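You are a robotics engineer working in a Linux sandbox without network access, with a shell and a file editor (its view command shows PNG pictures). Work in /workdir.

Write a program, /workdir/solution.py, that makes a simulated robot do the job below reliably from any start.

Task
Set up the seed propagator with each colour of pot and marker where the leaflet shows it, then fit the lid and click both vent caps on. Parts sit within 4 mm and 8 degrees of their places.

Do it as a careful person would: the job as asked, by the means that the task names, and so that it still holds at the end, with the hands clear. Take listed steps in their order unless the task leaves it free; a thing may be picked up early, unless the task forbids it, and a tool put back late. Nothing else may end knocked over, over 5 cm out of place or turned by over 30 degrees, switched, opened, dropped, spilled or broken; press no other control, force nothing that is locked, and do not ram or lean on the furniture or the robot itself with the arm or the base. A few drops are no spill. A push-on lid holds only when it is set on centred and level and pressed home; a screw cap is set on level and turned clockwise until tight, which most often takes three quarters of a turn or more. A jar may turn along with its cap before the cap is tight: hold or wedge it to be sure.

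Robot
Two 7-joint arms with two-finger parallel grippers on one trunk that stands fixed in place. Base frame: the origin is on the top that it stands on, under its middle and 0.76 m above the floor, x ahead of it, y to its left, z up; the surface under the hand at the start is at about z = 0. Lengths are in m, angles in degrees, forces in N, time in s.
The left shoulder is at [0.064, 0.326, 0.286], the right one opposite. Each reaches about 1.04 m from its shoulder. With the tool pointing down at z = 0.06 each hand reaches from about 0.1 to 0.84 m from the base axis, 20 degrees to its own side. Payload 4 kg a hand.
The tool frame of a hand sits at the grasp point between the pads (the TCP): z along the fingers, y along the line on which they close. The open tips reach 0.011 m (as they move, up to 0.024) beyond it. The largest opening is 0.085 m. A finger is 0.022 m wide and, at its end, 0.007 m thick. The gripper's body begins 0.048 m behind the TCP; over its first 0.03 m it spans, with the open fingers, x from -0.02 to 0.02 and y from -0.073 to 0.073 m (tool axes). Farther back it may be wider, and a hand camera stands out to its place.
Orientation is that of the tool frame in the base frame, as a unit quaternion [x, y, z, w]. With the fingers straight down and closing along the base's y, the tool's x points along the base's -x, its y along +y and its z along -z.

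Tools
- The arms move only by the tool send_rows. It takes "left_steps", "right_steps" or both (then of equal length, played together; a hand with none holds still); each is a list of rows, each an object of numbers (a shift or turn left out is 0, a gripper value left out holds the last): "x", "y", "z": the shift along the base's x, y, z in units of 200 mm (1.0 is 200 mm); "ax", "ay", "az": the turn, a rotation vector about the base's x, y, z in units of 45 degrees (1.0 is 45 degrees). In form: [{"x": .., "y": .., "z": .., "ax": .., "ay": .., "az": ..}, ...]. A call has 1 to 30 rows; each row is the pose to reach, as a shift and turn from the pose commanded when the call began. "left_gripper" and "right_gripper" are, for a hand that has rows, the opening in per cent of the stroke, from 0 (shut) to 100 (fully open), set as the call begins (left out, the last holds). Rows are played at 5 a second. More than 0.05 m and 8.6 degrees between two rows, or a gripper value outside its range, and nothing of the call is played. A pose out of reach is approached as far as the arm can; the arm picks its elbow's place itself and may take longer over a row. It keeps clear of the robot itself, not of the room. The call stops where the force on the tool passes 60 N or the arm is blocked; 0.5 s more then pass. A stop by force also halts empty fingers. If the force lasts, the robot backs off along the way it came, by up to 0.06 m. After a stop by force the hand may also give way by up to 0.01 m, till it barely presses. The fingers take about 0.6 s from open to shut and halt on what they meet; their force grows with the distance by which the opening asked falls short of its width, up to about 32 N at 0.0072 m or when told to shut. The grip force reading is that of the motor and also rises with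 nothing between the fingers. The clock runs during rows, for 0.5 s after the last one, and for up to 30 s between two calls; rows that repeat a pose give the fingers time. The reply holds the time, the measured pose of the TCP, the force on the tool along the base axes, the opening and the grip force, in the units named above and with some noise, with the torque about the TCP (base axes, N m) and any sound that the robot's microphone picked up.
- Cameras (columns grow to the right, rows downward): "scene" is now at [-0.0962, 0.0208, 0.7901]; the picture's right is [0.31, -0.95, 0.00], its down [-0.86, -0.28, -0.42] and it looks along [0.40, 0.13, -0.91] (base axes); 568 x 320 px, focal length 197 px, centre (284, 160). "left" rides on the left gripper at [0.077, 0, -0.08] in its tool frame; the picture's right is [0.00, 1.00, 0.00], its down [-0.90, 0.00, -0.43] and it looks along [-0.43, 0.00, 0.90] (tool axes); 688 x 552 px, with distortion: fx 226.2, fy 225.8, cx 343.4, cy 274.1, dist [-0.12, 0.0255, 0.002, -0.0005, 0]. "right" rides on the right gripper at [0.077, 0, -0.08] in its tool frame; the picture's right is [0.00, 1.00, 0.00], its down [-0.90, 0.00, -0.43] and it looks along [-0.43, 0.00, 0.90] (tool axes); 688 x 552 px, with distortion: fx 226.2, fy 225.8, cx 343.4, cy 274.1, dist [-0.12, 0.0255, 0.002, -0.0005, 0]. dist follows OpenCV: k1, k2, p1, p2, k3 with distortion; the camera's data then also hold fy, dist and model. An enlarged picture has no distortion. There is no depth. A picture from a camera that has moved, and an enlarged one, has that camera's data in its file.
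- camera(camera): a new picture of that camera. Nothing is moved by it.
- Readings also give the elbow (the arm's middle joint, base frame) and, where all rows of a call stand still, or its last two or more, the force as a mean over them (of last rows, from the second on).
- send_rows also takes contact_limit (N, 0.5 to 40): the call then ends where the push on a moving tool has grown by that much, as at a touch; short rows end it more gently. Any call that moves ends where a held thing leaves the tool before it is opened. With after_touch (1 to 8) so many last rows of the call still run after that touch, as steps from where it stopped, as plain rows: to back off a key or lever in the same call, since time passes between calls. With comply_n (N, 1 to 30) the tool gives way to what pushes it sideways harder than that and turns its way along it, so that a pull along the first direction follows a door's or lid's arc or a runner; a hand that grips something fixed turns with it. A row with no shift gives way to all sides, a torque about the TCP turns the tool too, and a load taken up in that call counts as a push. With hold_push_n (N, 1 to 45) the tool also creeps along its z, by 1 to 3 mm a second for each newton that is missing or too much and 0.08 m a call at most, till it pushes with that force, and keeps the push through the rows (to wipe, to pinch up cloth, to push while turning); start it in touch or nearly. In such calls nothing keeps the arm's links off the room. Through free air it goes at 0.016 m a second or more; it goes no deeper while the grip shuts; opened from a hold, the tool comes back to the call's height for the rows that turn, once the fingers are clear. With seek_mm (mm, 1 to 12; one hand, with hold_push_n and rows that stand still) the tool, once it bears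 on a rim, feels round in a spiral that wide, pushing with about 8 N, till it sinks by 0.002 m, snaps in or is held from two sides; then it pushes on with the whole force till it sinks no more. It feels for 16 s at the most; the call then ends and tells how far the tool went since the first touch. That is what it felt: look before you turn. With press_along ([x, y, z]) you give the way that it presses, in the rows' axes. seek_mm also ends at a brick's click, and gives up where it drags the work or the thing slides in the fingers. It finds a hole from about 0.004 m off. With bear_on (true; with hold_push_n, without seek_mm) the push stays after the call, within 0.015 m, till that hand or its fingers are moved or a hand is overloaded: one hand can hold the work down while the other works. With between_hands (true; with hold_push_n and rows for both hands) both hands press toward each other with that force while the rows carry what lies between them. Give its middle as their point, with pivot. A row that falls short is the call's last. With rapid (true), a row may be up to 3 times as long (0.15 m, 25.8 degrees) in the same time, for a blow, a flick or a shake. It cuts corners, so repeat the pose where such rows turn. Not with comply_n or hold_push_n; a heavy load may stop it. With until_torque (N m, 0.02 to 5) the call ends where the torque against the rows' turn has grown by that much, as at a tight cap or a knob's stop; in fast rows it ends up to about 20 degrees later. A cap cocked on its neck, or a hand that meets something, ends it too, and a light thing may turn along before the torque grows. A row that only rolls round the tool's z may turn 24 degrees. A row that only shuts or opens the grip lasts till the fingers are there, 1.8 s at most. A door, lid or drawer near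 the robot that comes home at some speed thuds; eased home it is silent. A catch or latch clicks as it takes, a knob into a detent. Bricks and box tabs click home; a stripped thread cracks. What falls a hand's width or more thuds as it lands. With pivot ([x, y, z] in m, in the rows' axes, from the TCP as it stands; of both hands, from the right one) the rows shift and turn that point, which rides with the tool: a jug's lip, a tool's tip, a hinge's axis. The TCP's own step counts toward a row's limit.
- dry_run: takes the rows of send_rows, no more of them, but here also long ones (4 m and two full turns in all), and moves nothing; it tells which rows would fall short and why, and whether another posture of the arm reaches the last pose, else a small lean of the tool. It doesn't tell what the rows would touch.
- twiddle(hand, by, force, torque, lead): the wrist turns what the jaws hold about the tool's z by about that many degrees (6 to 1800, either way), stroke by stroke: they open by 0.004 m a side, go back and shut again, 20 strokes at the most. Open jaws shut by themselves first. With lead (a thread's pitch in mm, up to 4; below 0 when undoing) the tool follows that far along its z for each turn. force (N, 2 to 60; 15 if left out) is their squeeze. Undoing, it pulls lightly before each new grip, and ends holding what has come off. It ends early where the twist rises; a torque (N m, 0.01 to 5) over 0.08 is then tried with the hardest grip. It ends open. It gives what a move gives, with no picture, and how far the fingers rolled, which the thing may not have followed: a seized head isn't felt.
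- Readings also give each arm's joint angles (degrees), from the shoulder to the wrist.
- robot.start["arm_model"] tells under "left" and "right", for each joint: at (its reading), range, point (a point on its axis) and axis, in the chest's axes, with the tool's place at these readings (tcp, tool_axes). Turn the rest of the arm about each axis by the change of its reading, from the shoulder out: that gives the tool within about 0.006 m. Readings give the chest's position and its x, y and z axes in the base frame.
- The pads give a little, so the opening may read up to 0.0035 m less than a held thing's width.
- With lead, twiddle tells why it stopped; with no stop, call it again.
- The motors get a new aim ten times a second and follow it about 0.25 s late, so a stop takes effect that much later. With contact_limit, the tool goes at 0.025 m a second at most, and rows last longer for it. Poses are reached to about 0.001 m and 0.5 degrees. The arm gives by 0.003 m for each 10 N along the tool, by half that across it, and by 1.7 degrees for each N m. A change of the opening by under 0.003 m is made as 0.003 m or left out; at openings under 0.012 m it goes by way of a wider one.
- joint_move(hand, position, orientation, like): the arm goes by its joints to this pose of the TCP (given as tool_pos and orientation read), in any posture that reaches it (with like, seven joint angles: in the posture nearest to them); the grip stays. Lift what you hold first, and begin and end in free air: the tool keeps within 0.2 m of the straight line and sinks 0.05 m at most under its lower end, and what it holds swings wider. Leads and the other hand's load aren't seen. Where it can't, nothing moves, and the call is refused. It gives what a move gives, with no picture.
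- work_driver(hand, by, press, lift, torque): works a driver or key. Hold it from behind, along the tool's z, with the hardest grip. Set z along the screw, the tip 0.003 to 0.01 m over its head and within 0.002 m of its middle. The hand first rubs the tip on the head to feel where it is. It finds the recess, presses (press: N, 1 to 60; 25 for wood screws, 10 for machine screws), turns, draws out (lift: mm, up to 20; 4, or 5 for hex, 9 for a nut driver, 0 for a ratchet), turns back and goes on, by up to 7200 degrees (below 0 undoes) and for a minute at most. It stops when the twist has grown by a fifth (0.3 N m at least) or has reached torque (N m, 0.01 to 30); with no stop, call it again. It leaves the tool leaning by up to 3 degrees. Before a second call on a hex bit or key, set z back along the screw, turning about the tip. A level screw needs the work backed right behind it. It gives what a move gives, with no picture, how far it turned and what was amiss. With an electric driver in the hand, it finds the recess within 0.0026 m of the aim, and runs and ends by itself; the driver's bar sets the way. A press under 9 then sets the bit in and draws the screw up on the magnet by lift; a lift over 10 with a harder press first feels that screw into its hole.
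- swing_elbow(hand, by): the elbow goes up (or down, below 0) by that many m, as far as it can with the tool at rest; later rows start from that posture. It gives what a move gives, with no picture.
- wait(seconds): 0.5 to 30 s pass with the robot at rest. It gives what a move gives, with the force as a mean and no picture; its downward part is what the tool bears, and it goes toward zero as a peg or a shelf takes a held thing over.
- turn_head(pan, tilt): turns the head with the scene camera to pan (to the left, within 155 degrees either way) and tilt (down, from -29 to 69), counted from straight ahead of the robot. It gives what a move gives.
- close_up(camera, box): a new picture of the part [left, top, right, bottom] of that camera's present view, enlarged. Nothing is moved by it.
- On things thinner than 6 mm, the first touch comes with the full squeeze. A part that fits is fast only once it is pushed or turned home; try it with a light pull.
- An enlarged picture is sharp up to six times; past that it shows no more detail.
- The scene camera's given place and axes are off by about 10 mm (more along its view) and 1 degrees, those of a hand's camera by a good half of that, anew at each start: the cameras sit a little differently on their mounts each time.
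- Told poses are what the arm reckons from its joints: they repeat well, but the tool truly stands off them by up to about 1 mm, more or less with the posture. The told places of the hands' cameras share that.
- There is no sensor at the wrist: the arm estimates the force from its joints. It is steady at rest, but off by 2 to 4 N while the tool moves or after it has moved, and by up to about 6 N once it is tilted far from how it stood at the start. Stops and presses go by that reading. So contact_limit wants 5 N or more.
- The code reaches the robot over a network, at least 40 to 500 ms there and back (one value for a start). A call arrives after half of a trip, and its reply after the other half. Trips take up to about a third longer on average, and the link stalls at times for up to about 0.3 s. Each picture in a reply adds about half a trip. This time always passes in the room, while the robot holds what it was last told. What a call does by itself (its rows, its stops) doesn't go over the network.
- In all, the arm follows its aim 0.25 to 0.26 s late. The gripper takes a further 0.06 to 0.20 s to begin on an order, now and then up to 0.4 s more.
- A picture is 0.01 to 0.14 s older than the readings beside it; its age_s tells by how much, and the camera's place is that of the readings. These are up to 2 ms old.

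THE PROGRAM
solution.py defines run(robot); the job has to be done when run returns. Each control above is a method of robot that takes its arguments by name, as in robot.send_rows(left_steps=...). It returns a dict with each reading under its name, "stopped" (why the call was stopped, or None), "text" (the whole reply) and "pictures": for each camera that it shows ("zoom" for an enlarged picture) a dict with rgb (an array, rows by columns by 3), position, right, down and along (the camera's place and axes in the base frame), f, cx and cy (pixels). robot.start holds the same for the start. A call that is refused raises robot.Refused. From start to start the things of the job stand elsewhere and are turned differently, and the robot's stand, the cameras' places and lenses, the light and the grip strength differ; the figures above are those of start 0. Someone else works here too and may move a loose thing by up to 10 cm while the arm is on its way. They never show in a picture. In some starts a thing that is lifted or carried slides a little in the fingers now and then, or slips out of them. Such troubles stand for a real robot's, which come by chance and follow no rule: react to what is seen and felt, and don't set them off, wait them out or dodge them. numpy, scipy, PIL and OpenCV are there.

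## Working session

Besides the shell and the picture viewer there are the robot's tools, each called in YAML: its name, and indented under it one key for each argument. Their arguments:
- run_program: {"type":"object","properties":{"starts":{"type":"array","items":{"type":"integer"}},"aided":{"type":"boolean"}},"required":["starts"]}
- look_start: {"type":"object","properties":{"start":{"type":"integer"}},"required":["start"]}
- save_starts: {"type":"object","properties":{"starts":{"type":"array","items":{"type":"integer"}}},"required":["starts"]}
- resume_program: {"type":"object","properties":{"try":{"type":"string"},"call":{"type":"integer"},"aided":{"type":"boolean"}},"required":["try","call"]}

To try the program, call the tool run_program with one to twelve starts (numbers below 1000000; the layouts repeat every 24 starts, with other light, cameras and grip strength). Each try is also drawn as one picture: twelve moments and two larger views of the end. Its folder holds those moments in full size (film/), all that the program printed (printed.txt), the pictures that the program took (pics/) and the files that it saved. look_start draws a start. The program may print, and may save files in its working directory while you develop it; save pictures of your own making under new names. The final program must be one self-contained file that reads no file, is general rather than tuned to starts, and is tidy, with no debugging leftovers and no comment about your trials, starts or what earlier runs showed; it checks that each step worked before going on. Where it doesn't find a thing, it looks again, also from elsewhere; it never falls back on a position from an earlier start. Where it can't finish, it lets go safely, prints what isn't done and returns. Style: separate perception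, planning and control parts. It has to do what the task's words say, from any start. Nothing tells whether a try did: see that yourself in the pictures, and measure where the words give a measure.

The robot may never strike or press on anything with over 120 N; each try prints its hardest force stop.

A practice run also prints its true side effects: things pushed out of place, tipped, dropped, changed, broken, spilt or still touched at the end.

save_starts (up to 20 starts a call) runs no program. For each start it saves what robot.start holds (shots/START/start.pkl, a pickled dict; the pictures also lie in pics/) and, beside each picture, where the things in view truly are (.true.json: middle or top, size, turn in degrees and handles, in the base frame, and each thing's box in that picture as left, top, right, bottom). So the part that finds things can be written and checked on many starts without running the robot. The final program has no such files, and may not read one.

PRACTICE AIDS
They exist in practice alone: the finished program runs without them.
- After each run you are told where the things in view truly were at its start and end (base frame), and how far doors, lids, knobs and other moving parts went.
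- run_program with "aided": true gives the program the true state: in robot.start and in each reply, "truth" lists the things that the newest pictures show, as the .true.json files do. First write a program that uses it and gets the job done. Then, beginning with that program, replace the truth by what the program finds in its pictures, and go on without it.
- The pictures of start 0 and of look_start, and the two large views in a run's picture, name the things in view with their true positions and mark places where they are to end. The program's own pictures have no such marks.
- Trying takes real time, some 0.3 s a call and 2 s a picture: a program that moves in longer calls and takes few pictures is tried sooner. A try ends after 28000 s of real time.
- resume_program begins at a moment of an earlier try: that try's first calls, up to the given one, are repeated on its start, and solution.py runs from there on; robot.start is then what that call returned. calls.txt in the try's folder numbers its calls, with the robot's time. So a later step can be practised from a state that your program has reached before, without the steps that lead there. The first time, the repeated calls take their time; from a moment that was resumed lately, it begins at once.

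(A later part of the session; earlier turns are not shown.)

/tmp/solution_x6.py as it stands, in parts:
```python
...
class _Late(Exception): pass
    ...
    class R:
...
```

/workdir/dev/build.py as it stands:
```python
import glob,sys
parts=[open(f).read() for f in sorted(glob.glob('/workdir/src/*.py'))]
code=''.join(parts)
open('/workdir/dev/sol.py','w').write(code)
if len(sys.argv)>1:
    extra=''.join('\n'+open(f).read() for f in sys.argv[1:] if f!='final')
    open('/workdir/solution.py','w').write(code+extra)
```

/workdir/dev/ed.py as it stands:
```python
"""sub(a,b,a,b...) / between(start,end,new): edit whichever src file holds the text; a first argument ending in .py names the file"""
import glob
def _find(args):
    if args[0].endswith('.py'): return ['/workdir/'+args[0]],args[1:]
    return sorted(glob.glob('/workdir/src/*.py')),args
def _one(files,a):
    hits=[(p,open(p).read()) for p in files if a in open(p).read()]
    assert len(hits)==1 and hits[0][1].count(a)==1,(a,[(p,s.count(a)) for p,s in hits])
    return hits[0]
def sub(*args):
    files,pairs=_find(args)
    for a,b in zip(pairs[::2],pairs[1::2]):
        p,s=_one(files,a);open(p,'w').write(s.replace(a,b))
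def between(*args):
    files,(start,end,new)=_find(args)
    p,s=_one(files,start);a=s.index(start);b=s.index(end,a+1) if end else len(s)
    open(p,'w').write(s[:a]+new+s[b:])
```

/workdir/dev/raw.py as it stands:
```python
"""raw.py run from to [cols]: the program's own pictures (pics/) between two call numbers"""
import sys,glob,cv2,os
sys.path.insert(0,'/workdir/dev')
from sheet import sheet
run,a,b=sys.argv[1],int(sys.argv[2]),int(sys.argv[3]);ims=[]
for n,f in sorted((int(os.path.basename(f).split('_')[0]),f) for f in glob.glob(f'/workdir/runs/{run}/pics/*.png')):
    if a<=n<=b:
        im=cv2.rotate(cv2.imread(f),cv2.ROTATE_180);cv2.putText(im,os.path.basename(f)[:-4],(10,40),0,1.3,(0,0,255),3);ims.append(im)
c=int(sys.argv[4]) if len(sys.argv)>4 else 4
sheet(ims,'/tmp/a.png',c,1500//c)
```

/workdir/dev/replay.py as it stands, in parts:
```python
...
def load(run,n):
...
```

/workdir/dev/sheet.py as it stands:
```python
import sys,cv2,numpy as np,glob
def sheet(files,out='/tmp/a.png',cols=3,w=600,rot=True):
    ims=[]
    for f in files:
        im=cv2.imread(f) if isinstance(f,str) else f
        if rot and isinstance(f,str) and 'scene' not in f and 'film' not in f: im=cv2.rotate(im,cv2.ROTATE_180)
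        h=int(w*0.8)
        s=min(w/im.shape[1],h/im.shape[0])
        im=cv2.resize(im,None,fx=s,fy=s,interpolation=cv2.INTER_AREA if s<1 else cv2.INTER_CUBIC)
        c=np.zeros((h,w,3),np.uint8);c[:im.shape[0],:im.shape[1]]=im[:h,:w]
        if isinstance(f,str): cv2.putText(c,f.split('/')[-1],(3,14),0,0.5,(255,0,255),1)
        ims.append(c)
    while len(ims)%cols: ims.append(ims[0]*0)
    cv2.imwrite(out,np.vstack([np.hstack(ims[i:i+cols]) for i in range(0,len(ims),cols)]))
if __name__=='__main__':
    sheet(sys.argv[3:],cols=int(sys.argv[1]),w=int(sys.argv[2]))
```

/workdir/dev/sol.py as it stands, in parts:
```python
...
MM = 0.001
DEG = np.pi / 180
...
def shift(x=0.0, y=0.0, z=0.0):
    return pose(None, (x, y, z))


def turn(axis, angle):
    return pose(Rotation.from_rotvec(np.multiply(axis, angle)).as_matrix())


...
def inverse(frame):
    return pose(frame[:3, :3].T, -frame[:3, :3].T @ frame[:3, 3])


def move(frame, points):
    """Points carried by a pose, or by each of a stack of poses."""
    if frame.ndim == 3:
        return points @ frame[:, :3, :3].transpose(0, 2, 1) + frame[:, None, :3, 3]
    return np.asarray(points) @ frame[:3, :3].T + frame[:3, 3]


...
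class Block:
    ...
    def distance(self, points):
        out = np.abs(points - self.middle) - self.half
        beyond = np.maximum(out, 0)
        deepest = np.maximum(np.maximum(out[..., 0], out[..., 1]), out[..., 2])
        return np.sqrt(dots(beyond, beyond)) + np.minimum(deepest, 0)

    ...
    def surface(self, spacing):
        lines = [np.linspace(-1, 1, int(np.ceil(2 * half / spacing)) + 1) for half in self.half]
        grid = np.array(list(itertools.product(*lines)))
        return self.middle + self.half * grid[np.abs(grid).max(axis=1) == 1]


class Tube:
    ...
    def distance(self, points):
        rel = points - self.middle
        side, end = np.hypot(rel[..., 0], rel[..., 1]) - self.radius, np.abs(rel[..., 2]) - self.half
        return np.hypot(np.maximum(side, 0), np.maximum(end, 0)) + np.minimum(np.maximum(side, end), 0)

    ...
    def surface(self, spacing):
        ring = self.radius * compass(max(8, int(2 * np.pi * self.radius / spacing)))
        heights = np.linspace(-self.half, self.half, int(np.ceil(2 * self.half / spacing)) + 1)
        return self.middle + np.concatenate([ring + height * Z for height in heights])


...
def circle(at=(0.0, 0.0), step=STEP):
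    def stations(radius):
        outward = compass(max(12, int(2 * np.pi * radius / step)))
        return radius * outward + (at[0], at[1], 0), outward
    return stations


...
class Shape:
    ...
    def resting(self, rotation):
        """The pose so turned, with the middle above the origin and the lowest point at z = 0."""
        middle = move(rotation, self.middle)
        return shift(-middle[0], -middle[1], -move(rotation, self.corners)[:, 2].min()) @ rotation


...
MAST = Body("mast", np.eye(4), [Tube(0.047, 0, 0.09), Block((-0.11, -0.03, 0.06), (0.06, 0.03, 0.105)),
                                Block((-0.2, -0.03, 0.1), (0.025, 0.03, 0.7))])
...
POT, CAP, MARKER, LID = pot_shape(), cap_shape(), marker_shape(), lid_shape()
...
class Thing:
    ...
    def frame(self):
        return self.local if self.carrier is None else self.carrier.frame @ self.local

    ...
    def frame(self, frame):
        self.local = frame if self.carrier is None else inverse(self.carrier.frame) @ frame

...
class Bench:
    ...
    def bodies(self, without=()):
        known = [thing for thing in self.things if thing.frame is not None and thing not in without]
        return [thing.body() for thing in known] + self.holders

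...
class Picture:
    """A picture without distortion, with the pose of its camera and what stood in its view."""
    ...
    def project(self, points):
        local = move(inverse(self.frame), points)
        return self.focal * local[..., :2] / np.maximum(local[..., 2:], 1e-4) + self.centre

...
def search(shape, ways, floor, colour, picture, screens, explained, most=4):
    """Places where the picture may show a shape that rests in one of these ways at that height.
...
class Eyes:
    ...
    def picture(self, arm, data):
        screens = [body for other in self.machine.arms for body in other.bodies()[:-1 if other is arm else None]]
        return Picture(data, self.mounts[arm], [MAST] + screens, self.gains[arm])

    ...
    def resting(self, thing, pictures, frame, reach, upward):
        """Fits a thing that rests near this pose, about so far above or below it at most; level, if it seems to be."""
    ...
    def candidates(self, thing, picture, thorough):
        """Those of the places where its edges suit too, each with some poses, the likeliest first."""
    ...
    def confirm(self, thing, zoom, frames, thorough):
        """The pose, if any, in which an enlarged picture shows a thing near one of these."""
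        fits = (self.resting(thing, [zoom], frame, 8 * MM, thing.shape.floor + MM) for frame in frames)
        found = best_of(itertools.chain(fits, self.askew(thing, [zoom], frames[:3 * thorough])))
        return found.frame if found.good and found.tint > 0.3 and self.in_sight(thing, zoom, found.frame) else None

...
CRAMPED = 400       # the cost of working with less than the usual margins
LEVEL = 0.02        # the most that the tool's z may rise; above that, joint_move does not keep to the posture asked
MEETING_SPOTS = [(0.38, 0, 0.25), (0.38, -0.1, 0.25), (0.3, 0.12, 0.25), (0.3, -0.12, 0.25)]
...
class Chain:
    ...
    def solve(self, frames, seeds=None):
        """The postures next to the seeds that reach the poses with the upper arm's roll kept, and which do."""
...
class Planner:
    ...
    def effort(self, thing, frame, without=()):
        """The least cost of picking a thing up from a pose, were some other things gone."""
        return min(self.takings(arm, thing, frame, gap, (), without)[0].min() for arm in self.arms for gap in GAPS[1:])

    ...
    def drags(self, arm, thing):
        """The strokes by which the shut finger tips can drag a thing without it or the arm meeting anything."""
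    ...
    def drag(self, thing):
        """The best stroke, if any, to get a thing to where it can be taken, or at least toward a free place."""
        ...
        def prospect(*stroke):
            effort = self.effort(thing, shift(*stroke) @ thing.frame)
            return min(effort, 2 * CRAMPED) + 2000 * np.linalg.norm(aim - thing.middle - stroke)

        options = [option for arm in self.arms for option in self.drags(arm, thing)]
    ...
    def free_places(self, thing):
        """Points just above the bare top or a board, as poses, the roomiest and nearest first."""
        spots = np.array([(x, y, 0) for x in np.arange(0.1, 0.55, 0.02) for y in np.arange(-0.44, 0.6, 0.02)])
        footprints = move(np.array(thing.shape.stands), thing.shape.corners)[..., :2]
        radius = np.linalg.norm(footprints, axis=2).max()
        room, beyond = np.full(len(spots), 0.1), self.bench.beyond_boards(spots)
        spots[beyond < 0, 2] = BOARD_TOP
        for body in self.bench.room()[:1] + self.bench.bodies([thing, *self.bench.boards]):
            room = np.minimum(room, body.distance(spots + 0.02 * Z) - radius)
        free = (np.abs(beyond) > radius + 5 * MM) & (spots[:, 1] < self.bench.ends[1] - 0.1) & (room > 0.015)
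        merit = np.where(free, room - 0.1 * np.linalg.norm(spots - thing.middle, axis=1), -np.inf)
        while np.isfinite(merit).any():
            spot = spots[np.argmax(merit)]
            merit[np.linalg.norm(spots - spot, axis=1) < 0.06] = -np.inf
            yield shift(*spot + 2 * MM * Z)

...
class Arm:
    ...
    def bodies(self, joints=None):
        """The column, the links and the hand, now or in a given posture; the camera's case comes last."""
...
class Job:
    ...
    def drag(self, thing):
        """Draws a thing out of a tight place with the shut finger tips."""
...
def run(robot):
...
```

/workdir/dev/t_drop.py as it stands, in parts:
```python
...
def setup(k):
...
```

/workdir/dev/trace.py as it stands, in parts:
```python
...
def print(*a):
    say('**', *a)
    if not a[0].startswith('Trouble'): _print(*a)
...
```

View /tmp/a.png

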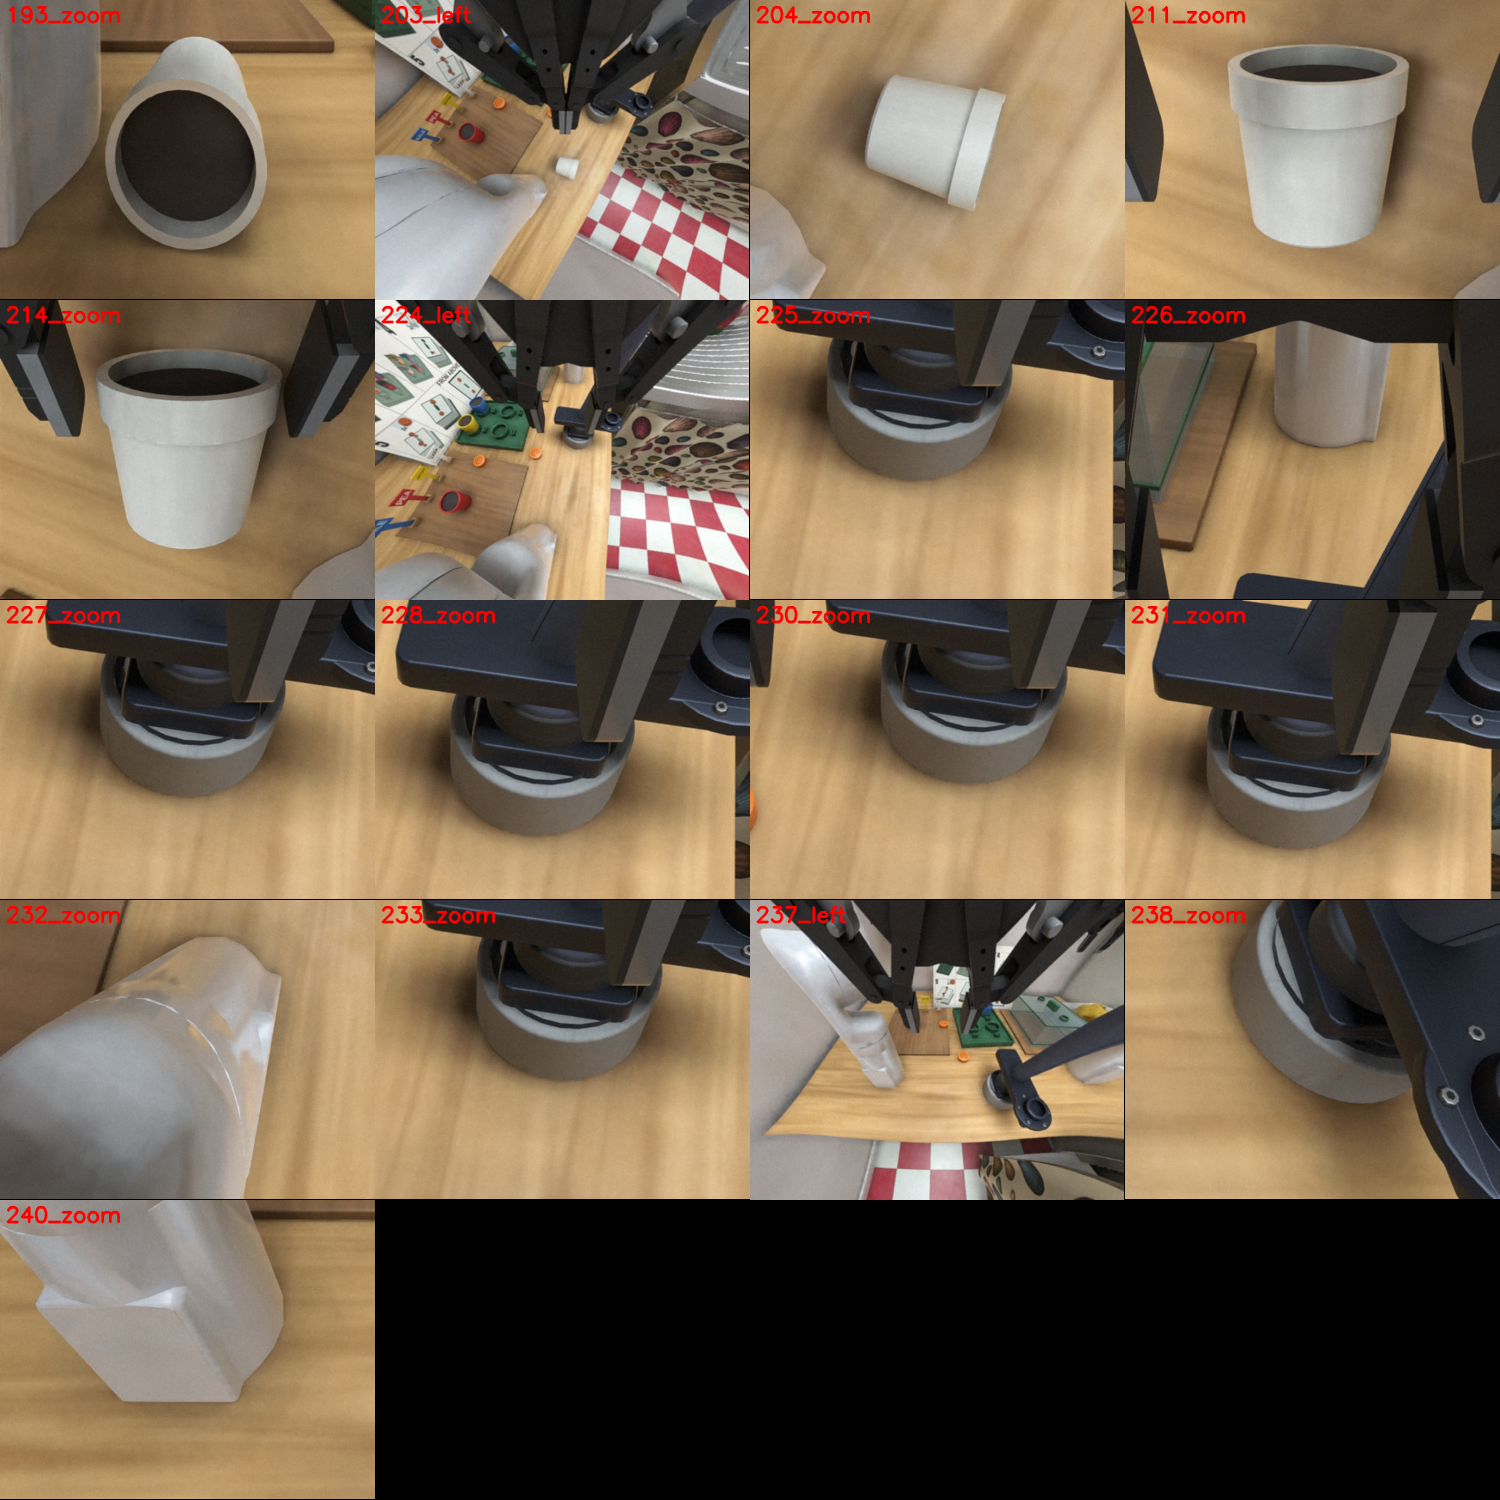

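```bash
cd /workdir && python3 - <<'E'
import glob,re
tot=0;takes=0
for f in sorted(glob.glob('runs/0[12]*/log.txt')):
    L=open(f).read().split('\n');run=f.split('/')[1]
    if int(run[:3])<12 or 17<=int(run[:3])<=20: continue
    n=sum('seize' in l for l in L);out=[]
    for i,l in enumerate(L):
        if 'slipped' in l:
            prev=[x for x in L[max(i-6,0):i] if 'TRUTH' not in x and 'HEARD' not in x and 'STOP' not in x]
            if any('DROP' in x for x in prev[-2:]): continue
            c=int(l[1:].split()[0]);k=[j for j in range(i) if 'seize' in L[j]][-1];s=int(L[k][1:].split()[0])
            nxt=next((x for x in L[i:] if 'spot '+re.search(r'the (.*) has slipped',l)[1] in x and 'MISS' not in x),'')
            out.append(f"{re.search(r'the (.*) has slipped',l)[1]} +{c-s} (seize#{sum('seize' in x for x in L[:i])}) tilt {nxt.split('tilt')[-1].split()[0] if 'tilt' in nxt else '?'}")
    tot+=1;takes+=n
    if out: print(run,n,out)
print(tot,takes)
E
```

```text
014_start100 14 ['blue pot +1 (seize#2) tilt 0.0/0']
015_start123 18 ['red pot +7 (seize#5) tilt 46.1/46']
015_start137 16 ['blue marker +4 (seize#8) tilt 90.0/90']
016_start153 13 ['red pot +1 (seize#4) tilt 82.8/83']
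016_start166 16 ['blue marker +3 (seize#6) tilt 94.2/95', 'lid +1 (seize#11) tilt 0.0/0', 'vent cap 2 +1 (seize#14) tilt 180.0/180']
016_start167 12 ['white pot +1 (seize#3) tilt 0.0/0']
021_start168 28 ['blue marker +1 (seize#11) tilt 83.1/84', 'blue marker +4 (seize#13) tilt 82.0/83', 'white marker +3 (seize#14) tilt 87.1/86', 'red pot +5 (seize#20) tilt 83.0/83']
021_start170 20 ['white pot +1 (seize#4) tilt 0.0/0']
021_start172 21 ['yellow marker +5 (seize#18) tilt 90.0/90']
021_start175 19 ['lid +1 (seize#14) tilt 0.0/0']
021_start181 22 ['lid +1 (seize#17) tilt 0.0/0']
023_start182 17 ['yellow pot +5 (seize#1) tilt 165.3/165']
023_start185 19 ['blue pot +3 (seize#2) tilt 10.8/0']
68 891
```

```bash
cd /workdir && python3 - <<'E'
import glob,os,json
L=sorted((int(os.path.basename(f).split('_')[0]),os.path.basename(f)) for f in glob.glob('/workdir/runs/024_start1008/pics/*.png'))
print([f for n,f in L if 'zoom' not in f])
E
python3 dev/raw.py 024_start1008 105 290 8
```

```text
['000_left.png', '000_right.png', '000_scene.png', '006_left.png', '056_left.png', '086_right.png', '095_left.png', '120_left.png', '193_left.png', '238_left.png', '244_left.png', '257_left.png', '384_left.png', '390_left.png', '403_left.png', '423_left.png', '438_left.png', '446_left.png', '462_left.png', '474_left.png', '488_left.png', '507_left.png']
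```

View /tmp/a.png

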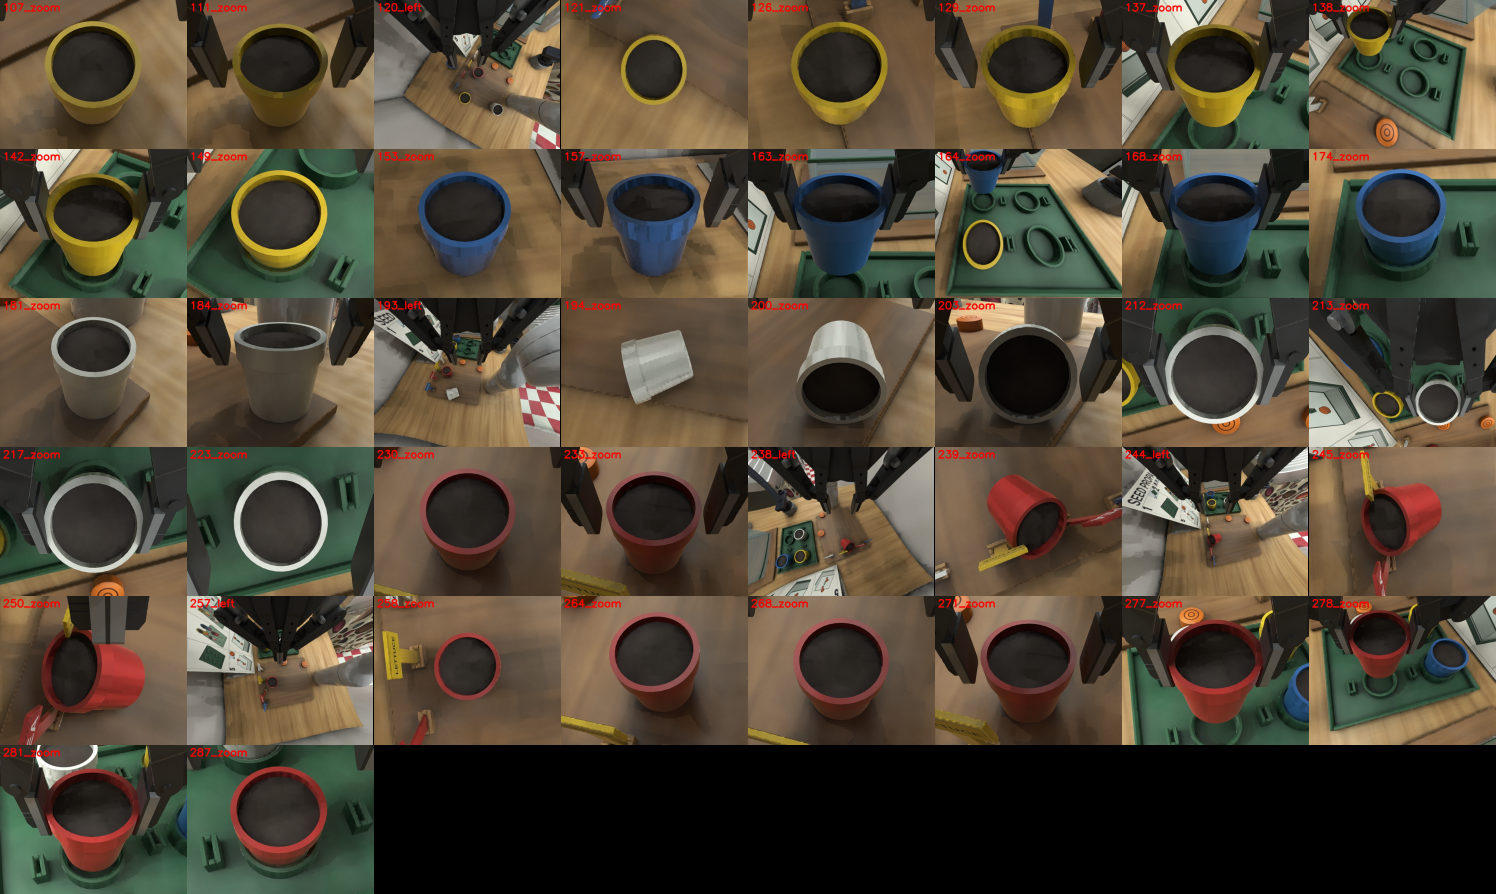

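```bash
cd /workdir && cat dev/t_drop.py dev/fake.py | head -120
```

```text
"""random lying poses: can the planner bring the thing home?"""
import sys;sys.path.insert(0,'/workdir/dev')
from replay import *
import time
from multiprocessing import Pool
C=['yellow','blue','white','red']
def setup(k):
    j=Job(fake.Stub(k));b=j.bench;ts=fake.truths(k);fake.seed(b,ts);b.unsafe_below=.075
    for t in b.things: t.lost=t.frame is None
    if b.leaflet.frame is not None:
        t=[t for t in ts if t['name']=='leaflet'][0];j.truth={'leaflet':t};b.leaflet.frame=true_frames(j,b.leaflet)[0]
    else: b.leaflet.frame=shift(.5,.1,0)@turn(Z,-90*DEG)@turn(X,-27*DEG)
    dr={'fennel':0,'marigold':.143,'cosmos':.286,'sorrel':-.143}
    y0=[t['centre'][1]-dr[t['name'].split()[0]]-.098 for t in ts if 'drawer' in t['name']]
    left=.595+(y0[0] if y0 else 0);b.ends=(left-BENCH_LENGTH,left)
    for a in j.arms: a.joints=j.planner.home(a,0);a.frame=a.chain.forward(a.joints[None])[0][0]
    return j,b,b.seats(C,C)
def case(kind,i):
    rng=np.random.default_rng(i);j,b,seats=setup(i%24)
    if any(t.frame is None for t in b.parts+[b.base]): return None
    order=list(seats);idx=dict(pot=rng.integers(4),marker=4+rng.integers(4),cap=9+rng.integers(2))[kind];th=order[idx]
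    for t in order[:idx]: t.frame=seats[t].frame
    a,g=th.middle,seats[th].frame[:3,3]
    for _ in range(300):
        p=a+(g-a)*rng.uniform(0,1)+rng.normal(size=3)*dict(pot=.08,marker=.03,cap=.07)[kind]
        R=turn(Z,rng.uniform(0,7))@dict(pot=turn(Y,83*DEG),marker=turn(X,90*DEG),cap=turn(X,np.pi))[kind]
        on=any(bd.frame is not None and bd.body().distance(np.array([[p[0],p[1],.005]]))[0]<0 for bd in b.boards)
        z=FLOOR+.0005 if b.base.body().distance(np.array([[p[0],p[1],.005]]))[0]<0 else .01*on
        if kind=='cap' and b.lid.body().distance(np.array([[p[0],p[1],.05]]))[0]<0: z=b.lid.frame[2,3]+LID_TOP+.0005
        T=shift(p[0],p[1],z)@th.shape.resting(R);S=move(T,np.concatenate([s.surface(.004) for s in th.shape.hull]))
        if min(o.distance(S).min() for o in b.bodies([th]+b.boards)+[o for o in b.room() if o.name!='top']+[x.bodies()[0] for x in j.arms])>.0002: break
    else: return None
    th.frame=T;return j,b,seats,th
def work(i):
    c=case(sys.argv[1],i)
    if c is None: return None
    j,b,seats,th=c;pl=j.planner;T=th.frame;t0=time.time();path=[]
    g=pl.grasp(th,th.frame,seats[th].frame)
    if g is None: path.append('FAIL' if any(np.isfinite(pl.takings(x,th,th.frame,3*MM)[0]).any() for x in j.arms) else 'NOHOLD')
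    else:
        a=g.arm;a.joints=g.posture;a.frame=g.tool;a.opening=g.hold.width;a.load=th;a.hold=g.hold;th.ride_on(a);a.frame=a.chain.forward(a.joints[None])[0][0]
        while pl.delivery(a,seats[th]) is None and len(path)<3:
            h=pl.handover(a,seats[th].frame);path.append('HANDFAIL' if h is None else 1)
            if h is None: break
            if len(sys.argv)>3: print(i,a.side,round(a.hold.width/MM),round(a.hold.lean/DEG),'->',round(h[1].hold.width/MM),round(h[1].hold.lean/DEG),round(h[1].cost),np.degrees(h[0]).round(),np.degrees(h[1].posture).round())
            a.load=None;a.joints=pl.home(a);g=h[1];a=g.arm;a.joints=g.posture;a.frame=a.chain.forward(a.joints[None])[0][0];a.opening=g.hold.width;a.load=th;a.hold=g.hold;th.carrier=a;th.local=inverse(g.tool)
    return i,th.name,(move(T,th.shape.middle)/MM).round(),path,round(time.time()-t0,1)
if __name__=='__main__':
    res=[r for r in Pool(2).map(work,range(int(sys.argv[2])),1) if r]
    import collections
    print([(r[0],r[3][-1][0]) for r in res if any(isinstance(x,str) for x in r[3])])
    print(collections.Counter(str(r[3]) for r in res),'time',np.mean([r[4] for r in res]),max(r[4] for r in res))
"""offline helpers: a start's robot stub and truth -> bench"""
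import pickle,json,numpy as np
from sol import *
class Stub:
    class Refused(Exception): pass
    def __init__(s,n): s.start=pickle.load(open(f'/workdir/shots/{n}/start.pkl','rb'))
def truths(n):
    th={}
    for c in ['scene','left','right']:
        for t in json.load(open(f'/workdir/shots/{n}/pics/000_{c}.true.json'))['things']: th[(t['name'],tuple(t['centre']))]=t
    return list(th.values())
MK=dict(kale='blue',pea='red',lettuce='yellow',leek='white')
def thing_of(bench,t,used=()):
    n=t['name']
    if n.endswith('seed pot'): return bench.pots[n.split()[0]]
    if 'marker' in n: return bench.markers[MK[n.split()[0]]]
    if n=='vent cap': return [c for c in bench.caps if c not in used][0]
    if n=='propagator base': return bench.base
    if n=='propagator lid': return bench.lid
    if n=='leaflet': return bench.leaflet
    if n=='seed pot board': return bench.boards[0]
    if n=='lid board': return bench.boards[1]
def true_frame(th,t):
    c=np.array(t['centre']);R=turn(Z,t['yaw']*DEG)
    if th.shape is LEAFLET: R=R@turn(X,-36*DEG)
    elif t.get('tilt'): R=R@turn(Y,t['tilt']*DEG)
    if th.shape is BOARD: c[2]=0.005
    return shift(*c)@R@shift(*-th.shape.middle)
def seed(bench,ts):
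    used=[]
    for t in ts:
        th=thing_of(bench,t,used)
        if th is not None: used.append(th);th.frame=true_frame(th,t)
```

```bash
cd /workdir/dev && cat > /tmp/e1.py <<'E'
import sys;sys.path.insert(0,'/workdir/dev')
from t_drop import *
import json,resource
j,b,seats=setup(7)
for c in ('yellow','blue'): b.pots[c].frame=seats[b.pots[c]].frame
th=b.pots['white']
def pic(n):
    f=glob.glob(f'/workdir/runs/024_start1015/pics/{n}_*.json')[0];d=json.load(open(f));d['rgb']=cv2.imread(f[:-4]+'png')[:,:,::-1];return Picture(d)
for w,z in ((182,183),(203,204)):
    th.lost=True
    th.frame=next(f for f in (j.eyes.confirm(th,pic(z),fr,True) for fr in j.eyes.candidates(th,pic(w),True)) if f is not None);th.lost=False
    print(w,th.middle/MM,th.frame[:3,2]*10,'effort',j.planner.effort(th,th.frame))
    if w==182:
        t0=time.time();opts=[o for a in j.arms for o in j.planner.drags(a,th)]
        for o in opts: print(o.arm.side,round(o.cost),o.stroke/MM,j.planner.effort(th,shift(*o.stroke)@th.frame).round())
        print(time.time()-t0, next(j.planner.free_places(th))[:3,3]/MM)
print(resource.getrusage(0).ru_maxrss/1e3,'MB')
E
python3 /tmp/e1.py
```

```text
Traceback (most recent call last):
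  File "/tmp/e1.py", line 11, in <module>
    th.frame=next(f for f in (j.eyes.confirm(th,pic(z),fr,True) for fr in j.eyes.candidates(th,pic(w),True)) if f is not None);th.lost=False
             ~~~~^^^^^^^^^^^^^^^^^^^^^^^^^^^^^^^^^^^^^^^^^^^^^^^^^^^^^^^^^^^^^^^^^^^^^^^^^^^^^^^^^^^^^^^^^^^^^^^^^^^^^^^^^^^^^
StopIteration
```

```bash
cd /workdir/dev && cat > /tmp/e1.py <<'E'
import sys;sys.path.insert(0,'/workdir/dev')
from t_drop import *
import json,resource
j,b,seats=setup(7)
for c in ('yellow','blue'): b.pots[c].frame=seats[b.pots[c]].frame
th=b.pots['white']
def mid(n,px):
    f=glob.glob(f'/workdir/runs/024_start1015/pics/{n}_*.json')[0];d=json.load(open(f))
    r=np.array(d['along'])+(px[0]-d['cx'])/d['f']*np.array(d['right'])+(px[1]-d['cy'])/d['f']*np.array(d['down']);p=np.array(d['position'])
    return p+r*(0.028-p[2])/r[2]
m=mid(183,(344,274));print(m,mid(178,(344,274)),mid(204,(344,274)))
th.frame=shift(m[0],m[1],0)@POT.resting(turn(Z,np.pi)@turn(Y,83*DEG));th.lost=False
print('effort',j.planner.effort(th,th.frame))
t0=time.time();opts=[o for a in j.arms for o in j.planner.drags(a,th)]
for o in opts: print(o.arm.side,round(o.cost),o.stroke/MM,j.planner.effort(th,shift(*o.stroke)@th.frame).round())
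print(time.time()-t0, next(j.planner.free_places(th))[:3,3]/MM)
d=j.planner.drag(th);print(d.stroke/MM)
print(resource.getrusage(0).ru_maxrss/1e3,'MB')
E
python3 /tmp/e1.py
```

```text
[0.  0.2 0. ] [0.  0.2 0. ] [-0.   0.2  0. ]
effort 134.72897438559056
left 20 [12.  0.  0.] 99.0
left 20 [28.  0.  0.] 96.0
left 20 [48.  0.  0.] 91.0
left 20 [70.  0.  0.] 78.0
left 20 [10.4  6.   0. ] 103.0
left 20 [24.2 14.   0. ] 107.0
left 24 [41.6 24.   0. ] 107.0
left 29 [60.6 35.   0. ] inf
left 21 [ 6.  10.4  0. ] inf
left 26 [14.  24.2  0. ] 617.0
left 21 [ 0. 12.  0.] inf
left 33 [ 0. 28.  0.] inf
left 21 [-6.  10.4  0. ] 571.0
left 22 [-14.   24.2   0. ] inf
left 63 [-24.   41.6   0. ] inf
left 21 [-10.4   6.    0. ] 111.0
left 21 [-24.2  14.    0. ] 89.0
left 22 [-41.6  24.    0. ] 70.0
left 27 [-60.6  35.    0. ] 71.0
left 21 [-12.   0.   0.] 85.0
left 21 [-28.   0.   0.] 70.0
left 21 [-48.   0.   0.] 62.0
left 24 [-70.   0.   0.] 59.0
left 20 [-10.4  -6.    0. ] 79.0
left 20 [-24.2 -14.    0. ] 69.0
left 20 [-41.6 -24.    0. ] 61.0
left 22 [-60.6 -35.    0. ] 59.0
left 20 [ -6.  -10.4   0. ] 81.0
left 20 [-14.  -24.2   0. ] 72.0
left 20 [-24.  -41.6   0. ] 63.0
left 20 [-35.  -60.6   0. ] 59.0
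left 20 [ -0. -12.   0.] 84.0
left 20 [ -0. -28.   0.] 77.0
left 20 [ -0. -48.   0.] 72.0
left 20 [ -0. -70.   0.] 65.0
left 20 [  6.  -10.4   0. ] 108.0
left 20 [ 14.  -24.2   0. ] 77.0
left 20 [ 24.  -41.6   0. ] 76.0
left 20 [ 35.  -60.6   0. ] 75.0
left 20 [10.4 -6.   0. ] 105.0
left 20 [ 24.2 -14.    0. ] 86.0
left 20 [ 41.6 -24.    0. ] 71.0
left 20 [ 60.6 -35.    0. ] 62.0
right 12 [12.  0.  0.] 99.0
right 12 [28.  0.  0.] 96.0
right 12 [48.  0.  0.] 91.0
right 12 [70.  0.  0.] 78.0
right 15 [10.4  6.   0. ] 103.0
right 19 [24.2 14.   0. ] 107.0
right 19 [ 6.  10.4  0. ] inf
right 19 [ 0. 12.  0.] inf
right 19 [-6.  10.4  0. ] 571.0
right 25 [-14.   24.2   0. ] inf
right 18 [-10.4   6.    0. ] 111.0
right 22 [-24.2  14.    0. ] 89.0
right 25 [-41.6  24.    0. ] 70.0
right 52 [-60.6  35.    0. ] 71.0
right 17 [-12.   0.   0.] 85.0
right 17 [-28.   0.   0.] 70.0
right 17 [-48.   0.   0.] 62.0
right 18 [-70.   0.   0.] 59.0
right 13 [-10.4  -6.    0. ] 79.0
right 17 [-24.2 -14.    0. ] 69.0
right 17 [-41.6 -24.    0. ] 61.0
right 21 [-60.6 -35.    0. ] 59.0
right 12 [ -6.  -10.4   0. ] 81.0
right 12 [-14.  -24.2   0. ] 72.0
right 12 [-24.  -41.6   0. ] 63.0
right 12 [-35.  -60.6   0. ] 59.0
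right 12 [ -0. -12.   0.] 84.0
right 12 [ -0. -28.   0.] 77.0
right 12 [ -0. -48.   0.] 72.0
right 12 [ -0. -70.   0.] 65.0
right 12 [  6.  -10.4   0. ] 108.0
right 12 [ 14.  -24.2   0. ] 77.0
right 12 [ 24.  -41.6   0. ] 76.0
right 12 [ 35.  -60.6   0. ] 75.0
right 12 [10.4 -6.   0. ] 105.0
right 12 [ 24.2 -14.    0. ] 86.0
right 12 [ 41.6 -24.    0. ] 71.0
right 12 [ 60.6 -35.    0. ] 62.0
24.15975308418274 [100. 440.   2.]
[41.6 24.   0. ]
131.468 MB
```

```bash
cd /workdir/dev && sed -i 's/print(m,mid(178,(344,274)),mid(204,(344,274)))/print(m\/MM,mid(178,(344,274))\/MM,mid(204,(344,274))\/MM,mid(211,(344,274))\/MM);m=m+(0,.012,0)/; s/^for o in opts: print.*$/print(len(opts))/' /tmp/e1.py && python3 /tmp/e1.py
```

```text
[ 39.7 232.3  28. ] [ 37.6 237.6  28. ] [ -4.3 220.8  28. ] [  2.  221.5  28. ]
effort inf
74
2.5652143955230713 [100. 440.   2.]
[24.2 14.   0. ]
131.26 MB
```

```bash
cd /workdir/dev && cat > /tmp/e2.py <<'E'
import sys;sys.path.insert(0,'/workdir/dev')
from t_drop import *
from sheet import sheet
import json
j,b,seats=setup(7)
def pic(n):
    f=glob.glob(f'/workdir/runs/024_start1015/pics/{n}_*.json')[0];d=json.load(open(f));d['rgb']=cv2.imread(f[:-4]+'png')[:,:,::-1];return Picture(d)
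ims=[]
for n in (225,238,226,240):
    p=pic(n);im=(np.clip(p.rgb[:,:,::-1],0,1)*255).astype(np.uint8).copy()
    for body in [MAST]+[a.bodies()[0] for a in j.arms]:
        for s in body.solids:
            P=move(body.frame,s.surface(.008));P=P[(P[:,2]>-.001)&(P[:,2]<.11)]
            for x,y in p.project(P):
                if abs(x)<2000 and abs(y)<2000: cv2.circle(im,(int(x),int(y)),1,(0,0,255),-1)
    ims.append(cv2.rotate(im,cv2.ROTATE_180))
sheet(ims,'/tmp/a.png',2,600)
E
python3 /tmp/e2.py
```

```text
(no output)
```

View /tmp/a.png

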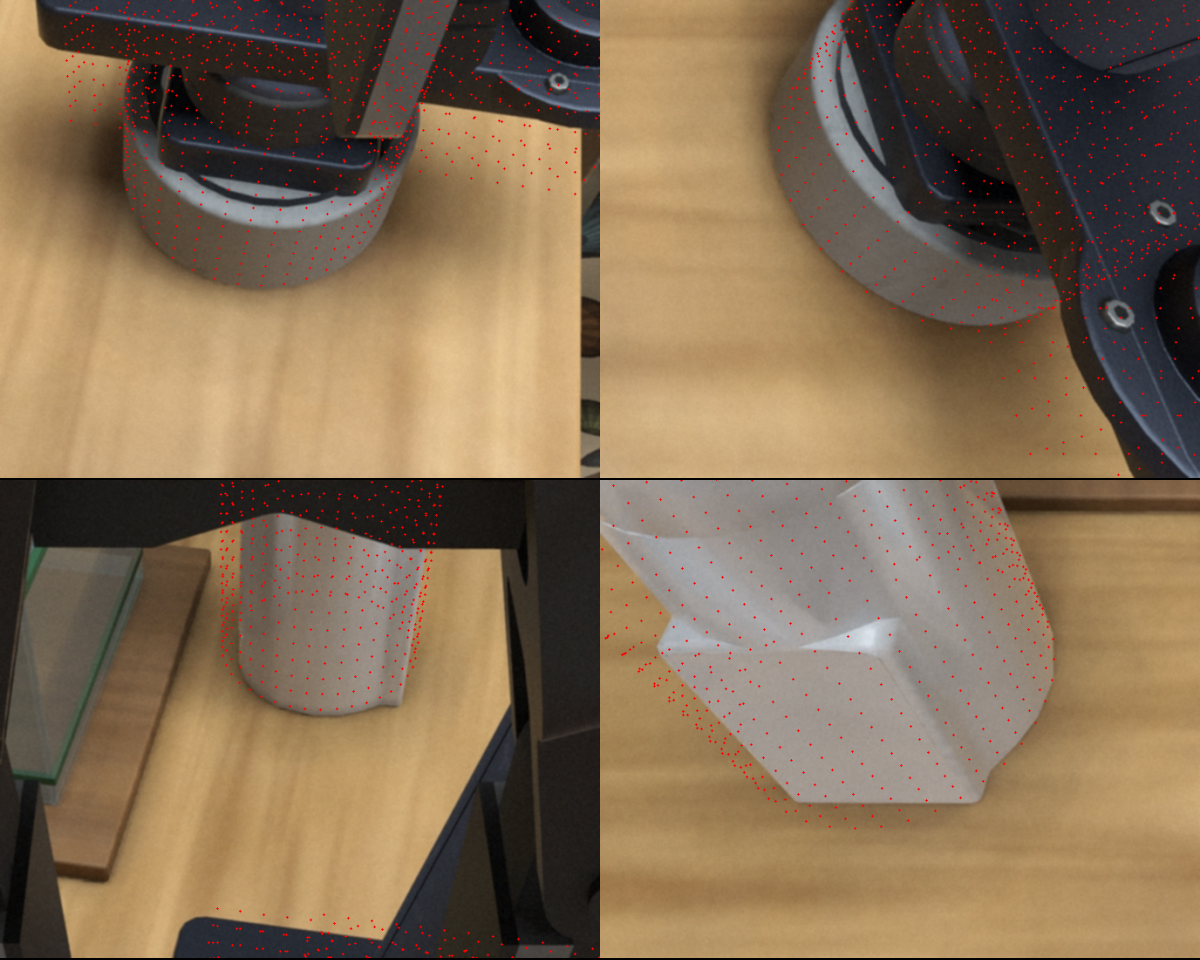

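```bash
cd /workdir/dev && cat > /tmp/e3.py <<'E'
import sys;sys.path.insert(0,'/workdir/dev')
from t_drop import *
import json
j,b,seats=setup(7)
for c in ('yellow','blue'): b.pots[c].frame=seats[b.pots[c]].frame
th=b.pots['white'];th.lost=True
fs=sorted((int(os.path.basename(f).split('_')[0]),f) for f in glob.glob('/workdir/runs/024_start1015/pics/*_left.json'))
for n,f in [x for x in fs if x[0]>220][:7]:
    d=json.load(open(f));d['rgb']=cv2.imread(f[:-4]+'png')[:,:,::-1];p=Picture(d)
    a=j.arms[0];a.frame=p.told@inverse(j.eyes.cameras[a]);a.joints=a.chain.solve(a.frame[None])[0][0];p=j.eyes.picture(a,d)
    t0=time.time();out=[]
    for fr in j.eyes.candidates(th,p,True):
        S=move(fr[0],POT.surface);out.append(((move(fr[0],POT.middle)/MM).round().tolist(),round(min(x.distance(S).min() for x in p.screens)/MM)))
    print(n,round(time.time()-t0,1),out)
E
python3 /tmp/e3.py
```

```text
224 21.9 [([66.0, -260.0, 33.0], -9), ([-17.0, 41.0, 41.0], -34), ([58.0, -220.0, 60.0], 35), ([1.0, 52.0, 60.0], -29), ([283.0, 391.0, 61.0], 140), ([-8.0, 64.0, 104.0], -8), ([52.0, -176.0, 97.0], 75), ([50.0, -167.0, 97.0], 82), ([-1.0, 86.0, 98.0], 16), ([-2.0, 89.0, 149.0], 32), ([37.0, 290.0, 146.0], -35), ([54.0, -94.0, 142.0], 45), ([4.0, 122.0, 140.0], 50)]
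237 20.4 [([261.0, 46.0, 66.0], 171), ([256.0, 37.0, 67.0], 167), ([222.0, 51.0, 51.0], 128), ([16.0, 290.0, 65.0], -32), ([-23.0, 47.0, 59.0], -29), ([307.0, 45.0, 63.0], 219), ([273.0, 26.0, 60.0], 182), ([3.0, 281.0, 96.0], -15), ([-29.0, 53.0, 98.0], -9), ([27.0, 282.0, 98.0], -23), ([210.0, 48.0, 96.0], 121), ([-14.0, 271.0, 136.0], 17), ([-48.0, 75.0, 150.0], 19), ([129.0, 73.0, 142.0], 51), ([150.0, 80.0, 139.0], 70)]
253 22.7 [([92.0, -12.0, 40.0], 5), ([60.0, 269.0, 61.0], -22), ([83.0, 282.0, 64.0], -27), ([89.0, 1.0, 61.0], -3), ([335.0, 542.0, 60.0], 239), ([71.0, 255.0, 94.0], -14), ([96.0, 1.0, 94.0], -3), ([72.0, 240.0, 143.0], 11), ([257.0, 423.0, 141.0], 116)]
265 22.3 [([68.0, -253.0, 40.0], -8), ([64.0, -249.0, 62.0], 3), ([-8.0, 52.0, 60.0], -29), ([52.0, -202.0, 61.0], 46), ([-10.0, 51.0, 96.0], -21), ([46.0, -157.0, 93.0], 78), ([45.0, -144.0, 97.0], 66), ([-3.0, 88.0, 148.0], 31), ([39.0, 290.0, 150.0], -34), ([38.0, -83.0, 143.0], 26), ([3.0, 121.0, 139.0], 50)]
276 30.7 [([525.0, 604.0, 42.0], 359), ([539.0, 614.0, 31.0], 380), ([489.0, 570.0, 40.0], 328), ([497.0, 580.0, 61.0], 317), ([504.0, 559.0, 60.0], 313), ([435.0, 530.0, 96.0], 240), ([80.0, 537.0, 99.0], 125), ([473.0, 537.0, 99.0], 260), ([97.0, 492.0, 146.0], 80), ([323.0, 495.0, 141.0], 144), ([403.0, 464.0, 144.0], 155)]
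286 27.8 [([401.0, -478.0, 58.0], 217), ([149.0, -6.0, 60.0], 60), ([116.0, 263.0, 62.0], -4), ([375.0, -407.0, 95.0], 165), ([146.0, -2.0, 95.0], 57), ([295.0, 465.0, 98.0], 166), ([117.0, 230.0, 98.0], 27), ([142.0, 13.0, 139.0], 53), ([316.0, -386.0, 141.0], 117)]
300 34.7 [([181.0, -559.0, 37.0], 155), ([185.0, -472.0, 44.0], 86), ([182.0, -511.0, 40.0], 110), ([425.0, -640.0, 45.0], 305), ([186.0, -492.0, 63.0], 104), ([192.0, -446.0, 62.0], 72), ([190.0, -548.0, 63.0], 146), ([-41.0, -578.0, 96.0], 172), ([398.0, -564.0, 96.0], 219), ([203.0, -421.0, 94.0], 65), ([130.0, -289.0, 147.0], 2)]
```

```bash
cd /workdir/dev && python3 - <<'E'
from ed import *
sub('''            effort = self.effort(thing, shift(*stroke) @ thing.frame)
            return min(effort, 2 * CRAMPED) + 2000 * np.linalg.norm(aim - thing.middle - stroke)
''','''            effort, end = self.effort(thing, shift(*stroke) @ thing.frame), thing.middle + stroke
            return min(effort, 2 * CRAMPED) + 2000 * np.linalg.norm(aim - end) + 5000 * max(BRINK - end[0], 0)
''','''LEVEL = 0.02 ''','''BRINK = 0.1         # the x short of which a thing that is dropped may roll off the bench's open front
LEVEL = 0.02 ''','''for x in np.arange(0.1, 0.55, 0.02)''','''for x in np.arange(BRINK, 0.55, 0.02)''')
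E
cd .. && python3 dev/build.py && sed -i 's/m=m+(0,.012,0)/m=m+(0,.006,0)/' /tmp/e1.py && python3 /tmp/e1.py | tail -5
cat > dev/judge.py <<'E'
"""judge.py < lines 'start: base x y yaw | 4x (pot x y z, marker x y z yaw) | lid x y z yaw | cap x y z, cap x y z' in mm/deg"""
import sys,numpy as np
for line in sys.stdin:
    if not line.strip(): continue
    s,v=line.split(':');v=[float(x) for x in v.replace('|',' ').replace(',',' ').split()];assert len(v)==41,(s,len(v))
    bx,by,yaw=v[:3];a=np.radians(yaw);R=np.array([[np.cos(a),-np.sin(a)],[np.sin(a),np.cos(a)]])
    at=lambda x,y,z:np.r_[(bx,by)+R@(x,y),z];ang=lambda t:abs((t-yaw+90)%180-90);E=[];A=[]
    for i,(x,r,m) in enumerate([(-44,74,25),(44,74,25),(-44,-34,-83),(44,-34,-83)]):
        w=v[3+7*i:10+7*i];E+=[np.linalg.norm(w[:3]-at(x,r,43)),np.linalg.norm(w[3:6]-at(x,m,56))];A.append(ang(w[6]))
    E.append(np.linalg.norm(v[31:34]-at(0,0,80)));A.append(ang(v[34]))
    E+=[min(np.linalg.norm(c-at(0,y,126)) for c in (v[35:38],v[38:41])) for y in (75,-75)]
    print(s,'OK' if max(E)<4 and max(A)<8 else 'BAD',f'worst {max(E):.1f} mm {max(A):.0f} deg')
E
python3 dev/judge.py <<'E'
1008: 284 51 -93 | 361 91 43 312 94 56 -93, 356 3 43 308 5 56 -93, 252 96 43 204 98 56 -93, 248 8 43 200 11 56 87 | 284 51 80 -93 | 359 48 126 210 54 126
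1010: 303 82 -85 | 372 132 43 323 127 56 -84, 381 45 43 332 41 56 -85, 265 122 43 216 117 56 -84, 273 34 43 225 29 56 -85 | 302 83 80 95 | 227 76 126 376 90 126
1011: 293 1 -93 | 370 40 43 321 44 56 -93, 365 -47 43 316 -45 56 -93, 262 46 43 213 49 56 -93, 257 -42 43 208 -39 56 -93 | 294 1 80 -93 | 219 5 126 369 -3 126
1012: 305 -5 -88 | 377 42 43 328 40 56 -88, 381 -46 43 332 -48 56 -87, 269 38 43 220 36 56 -88, 272 -50 43 225 -52 56 -88 | 305 -4 80 92 | 380 -2 126 230 -7 126
E
python3 dev/build.py final; rm -rf runs/01[0-5]_*/p[0-9]*.pkl
```

```text
effort 126.02109711467378
80
3.6451642513275146 [100. 440.   2.]
[70.  0.  0.]
131.272 MB
1008 OK worst 1.5 mm 0 deg
1010 OK worst 2.3 mm 1 deg
1011 OK worst 1.3 mm 0 deg
1012 OK worst 1.4 mm 1 deg
```

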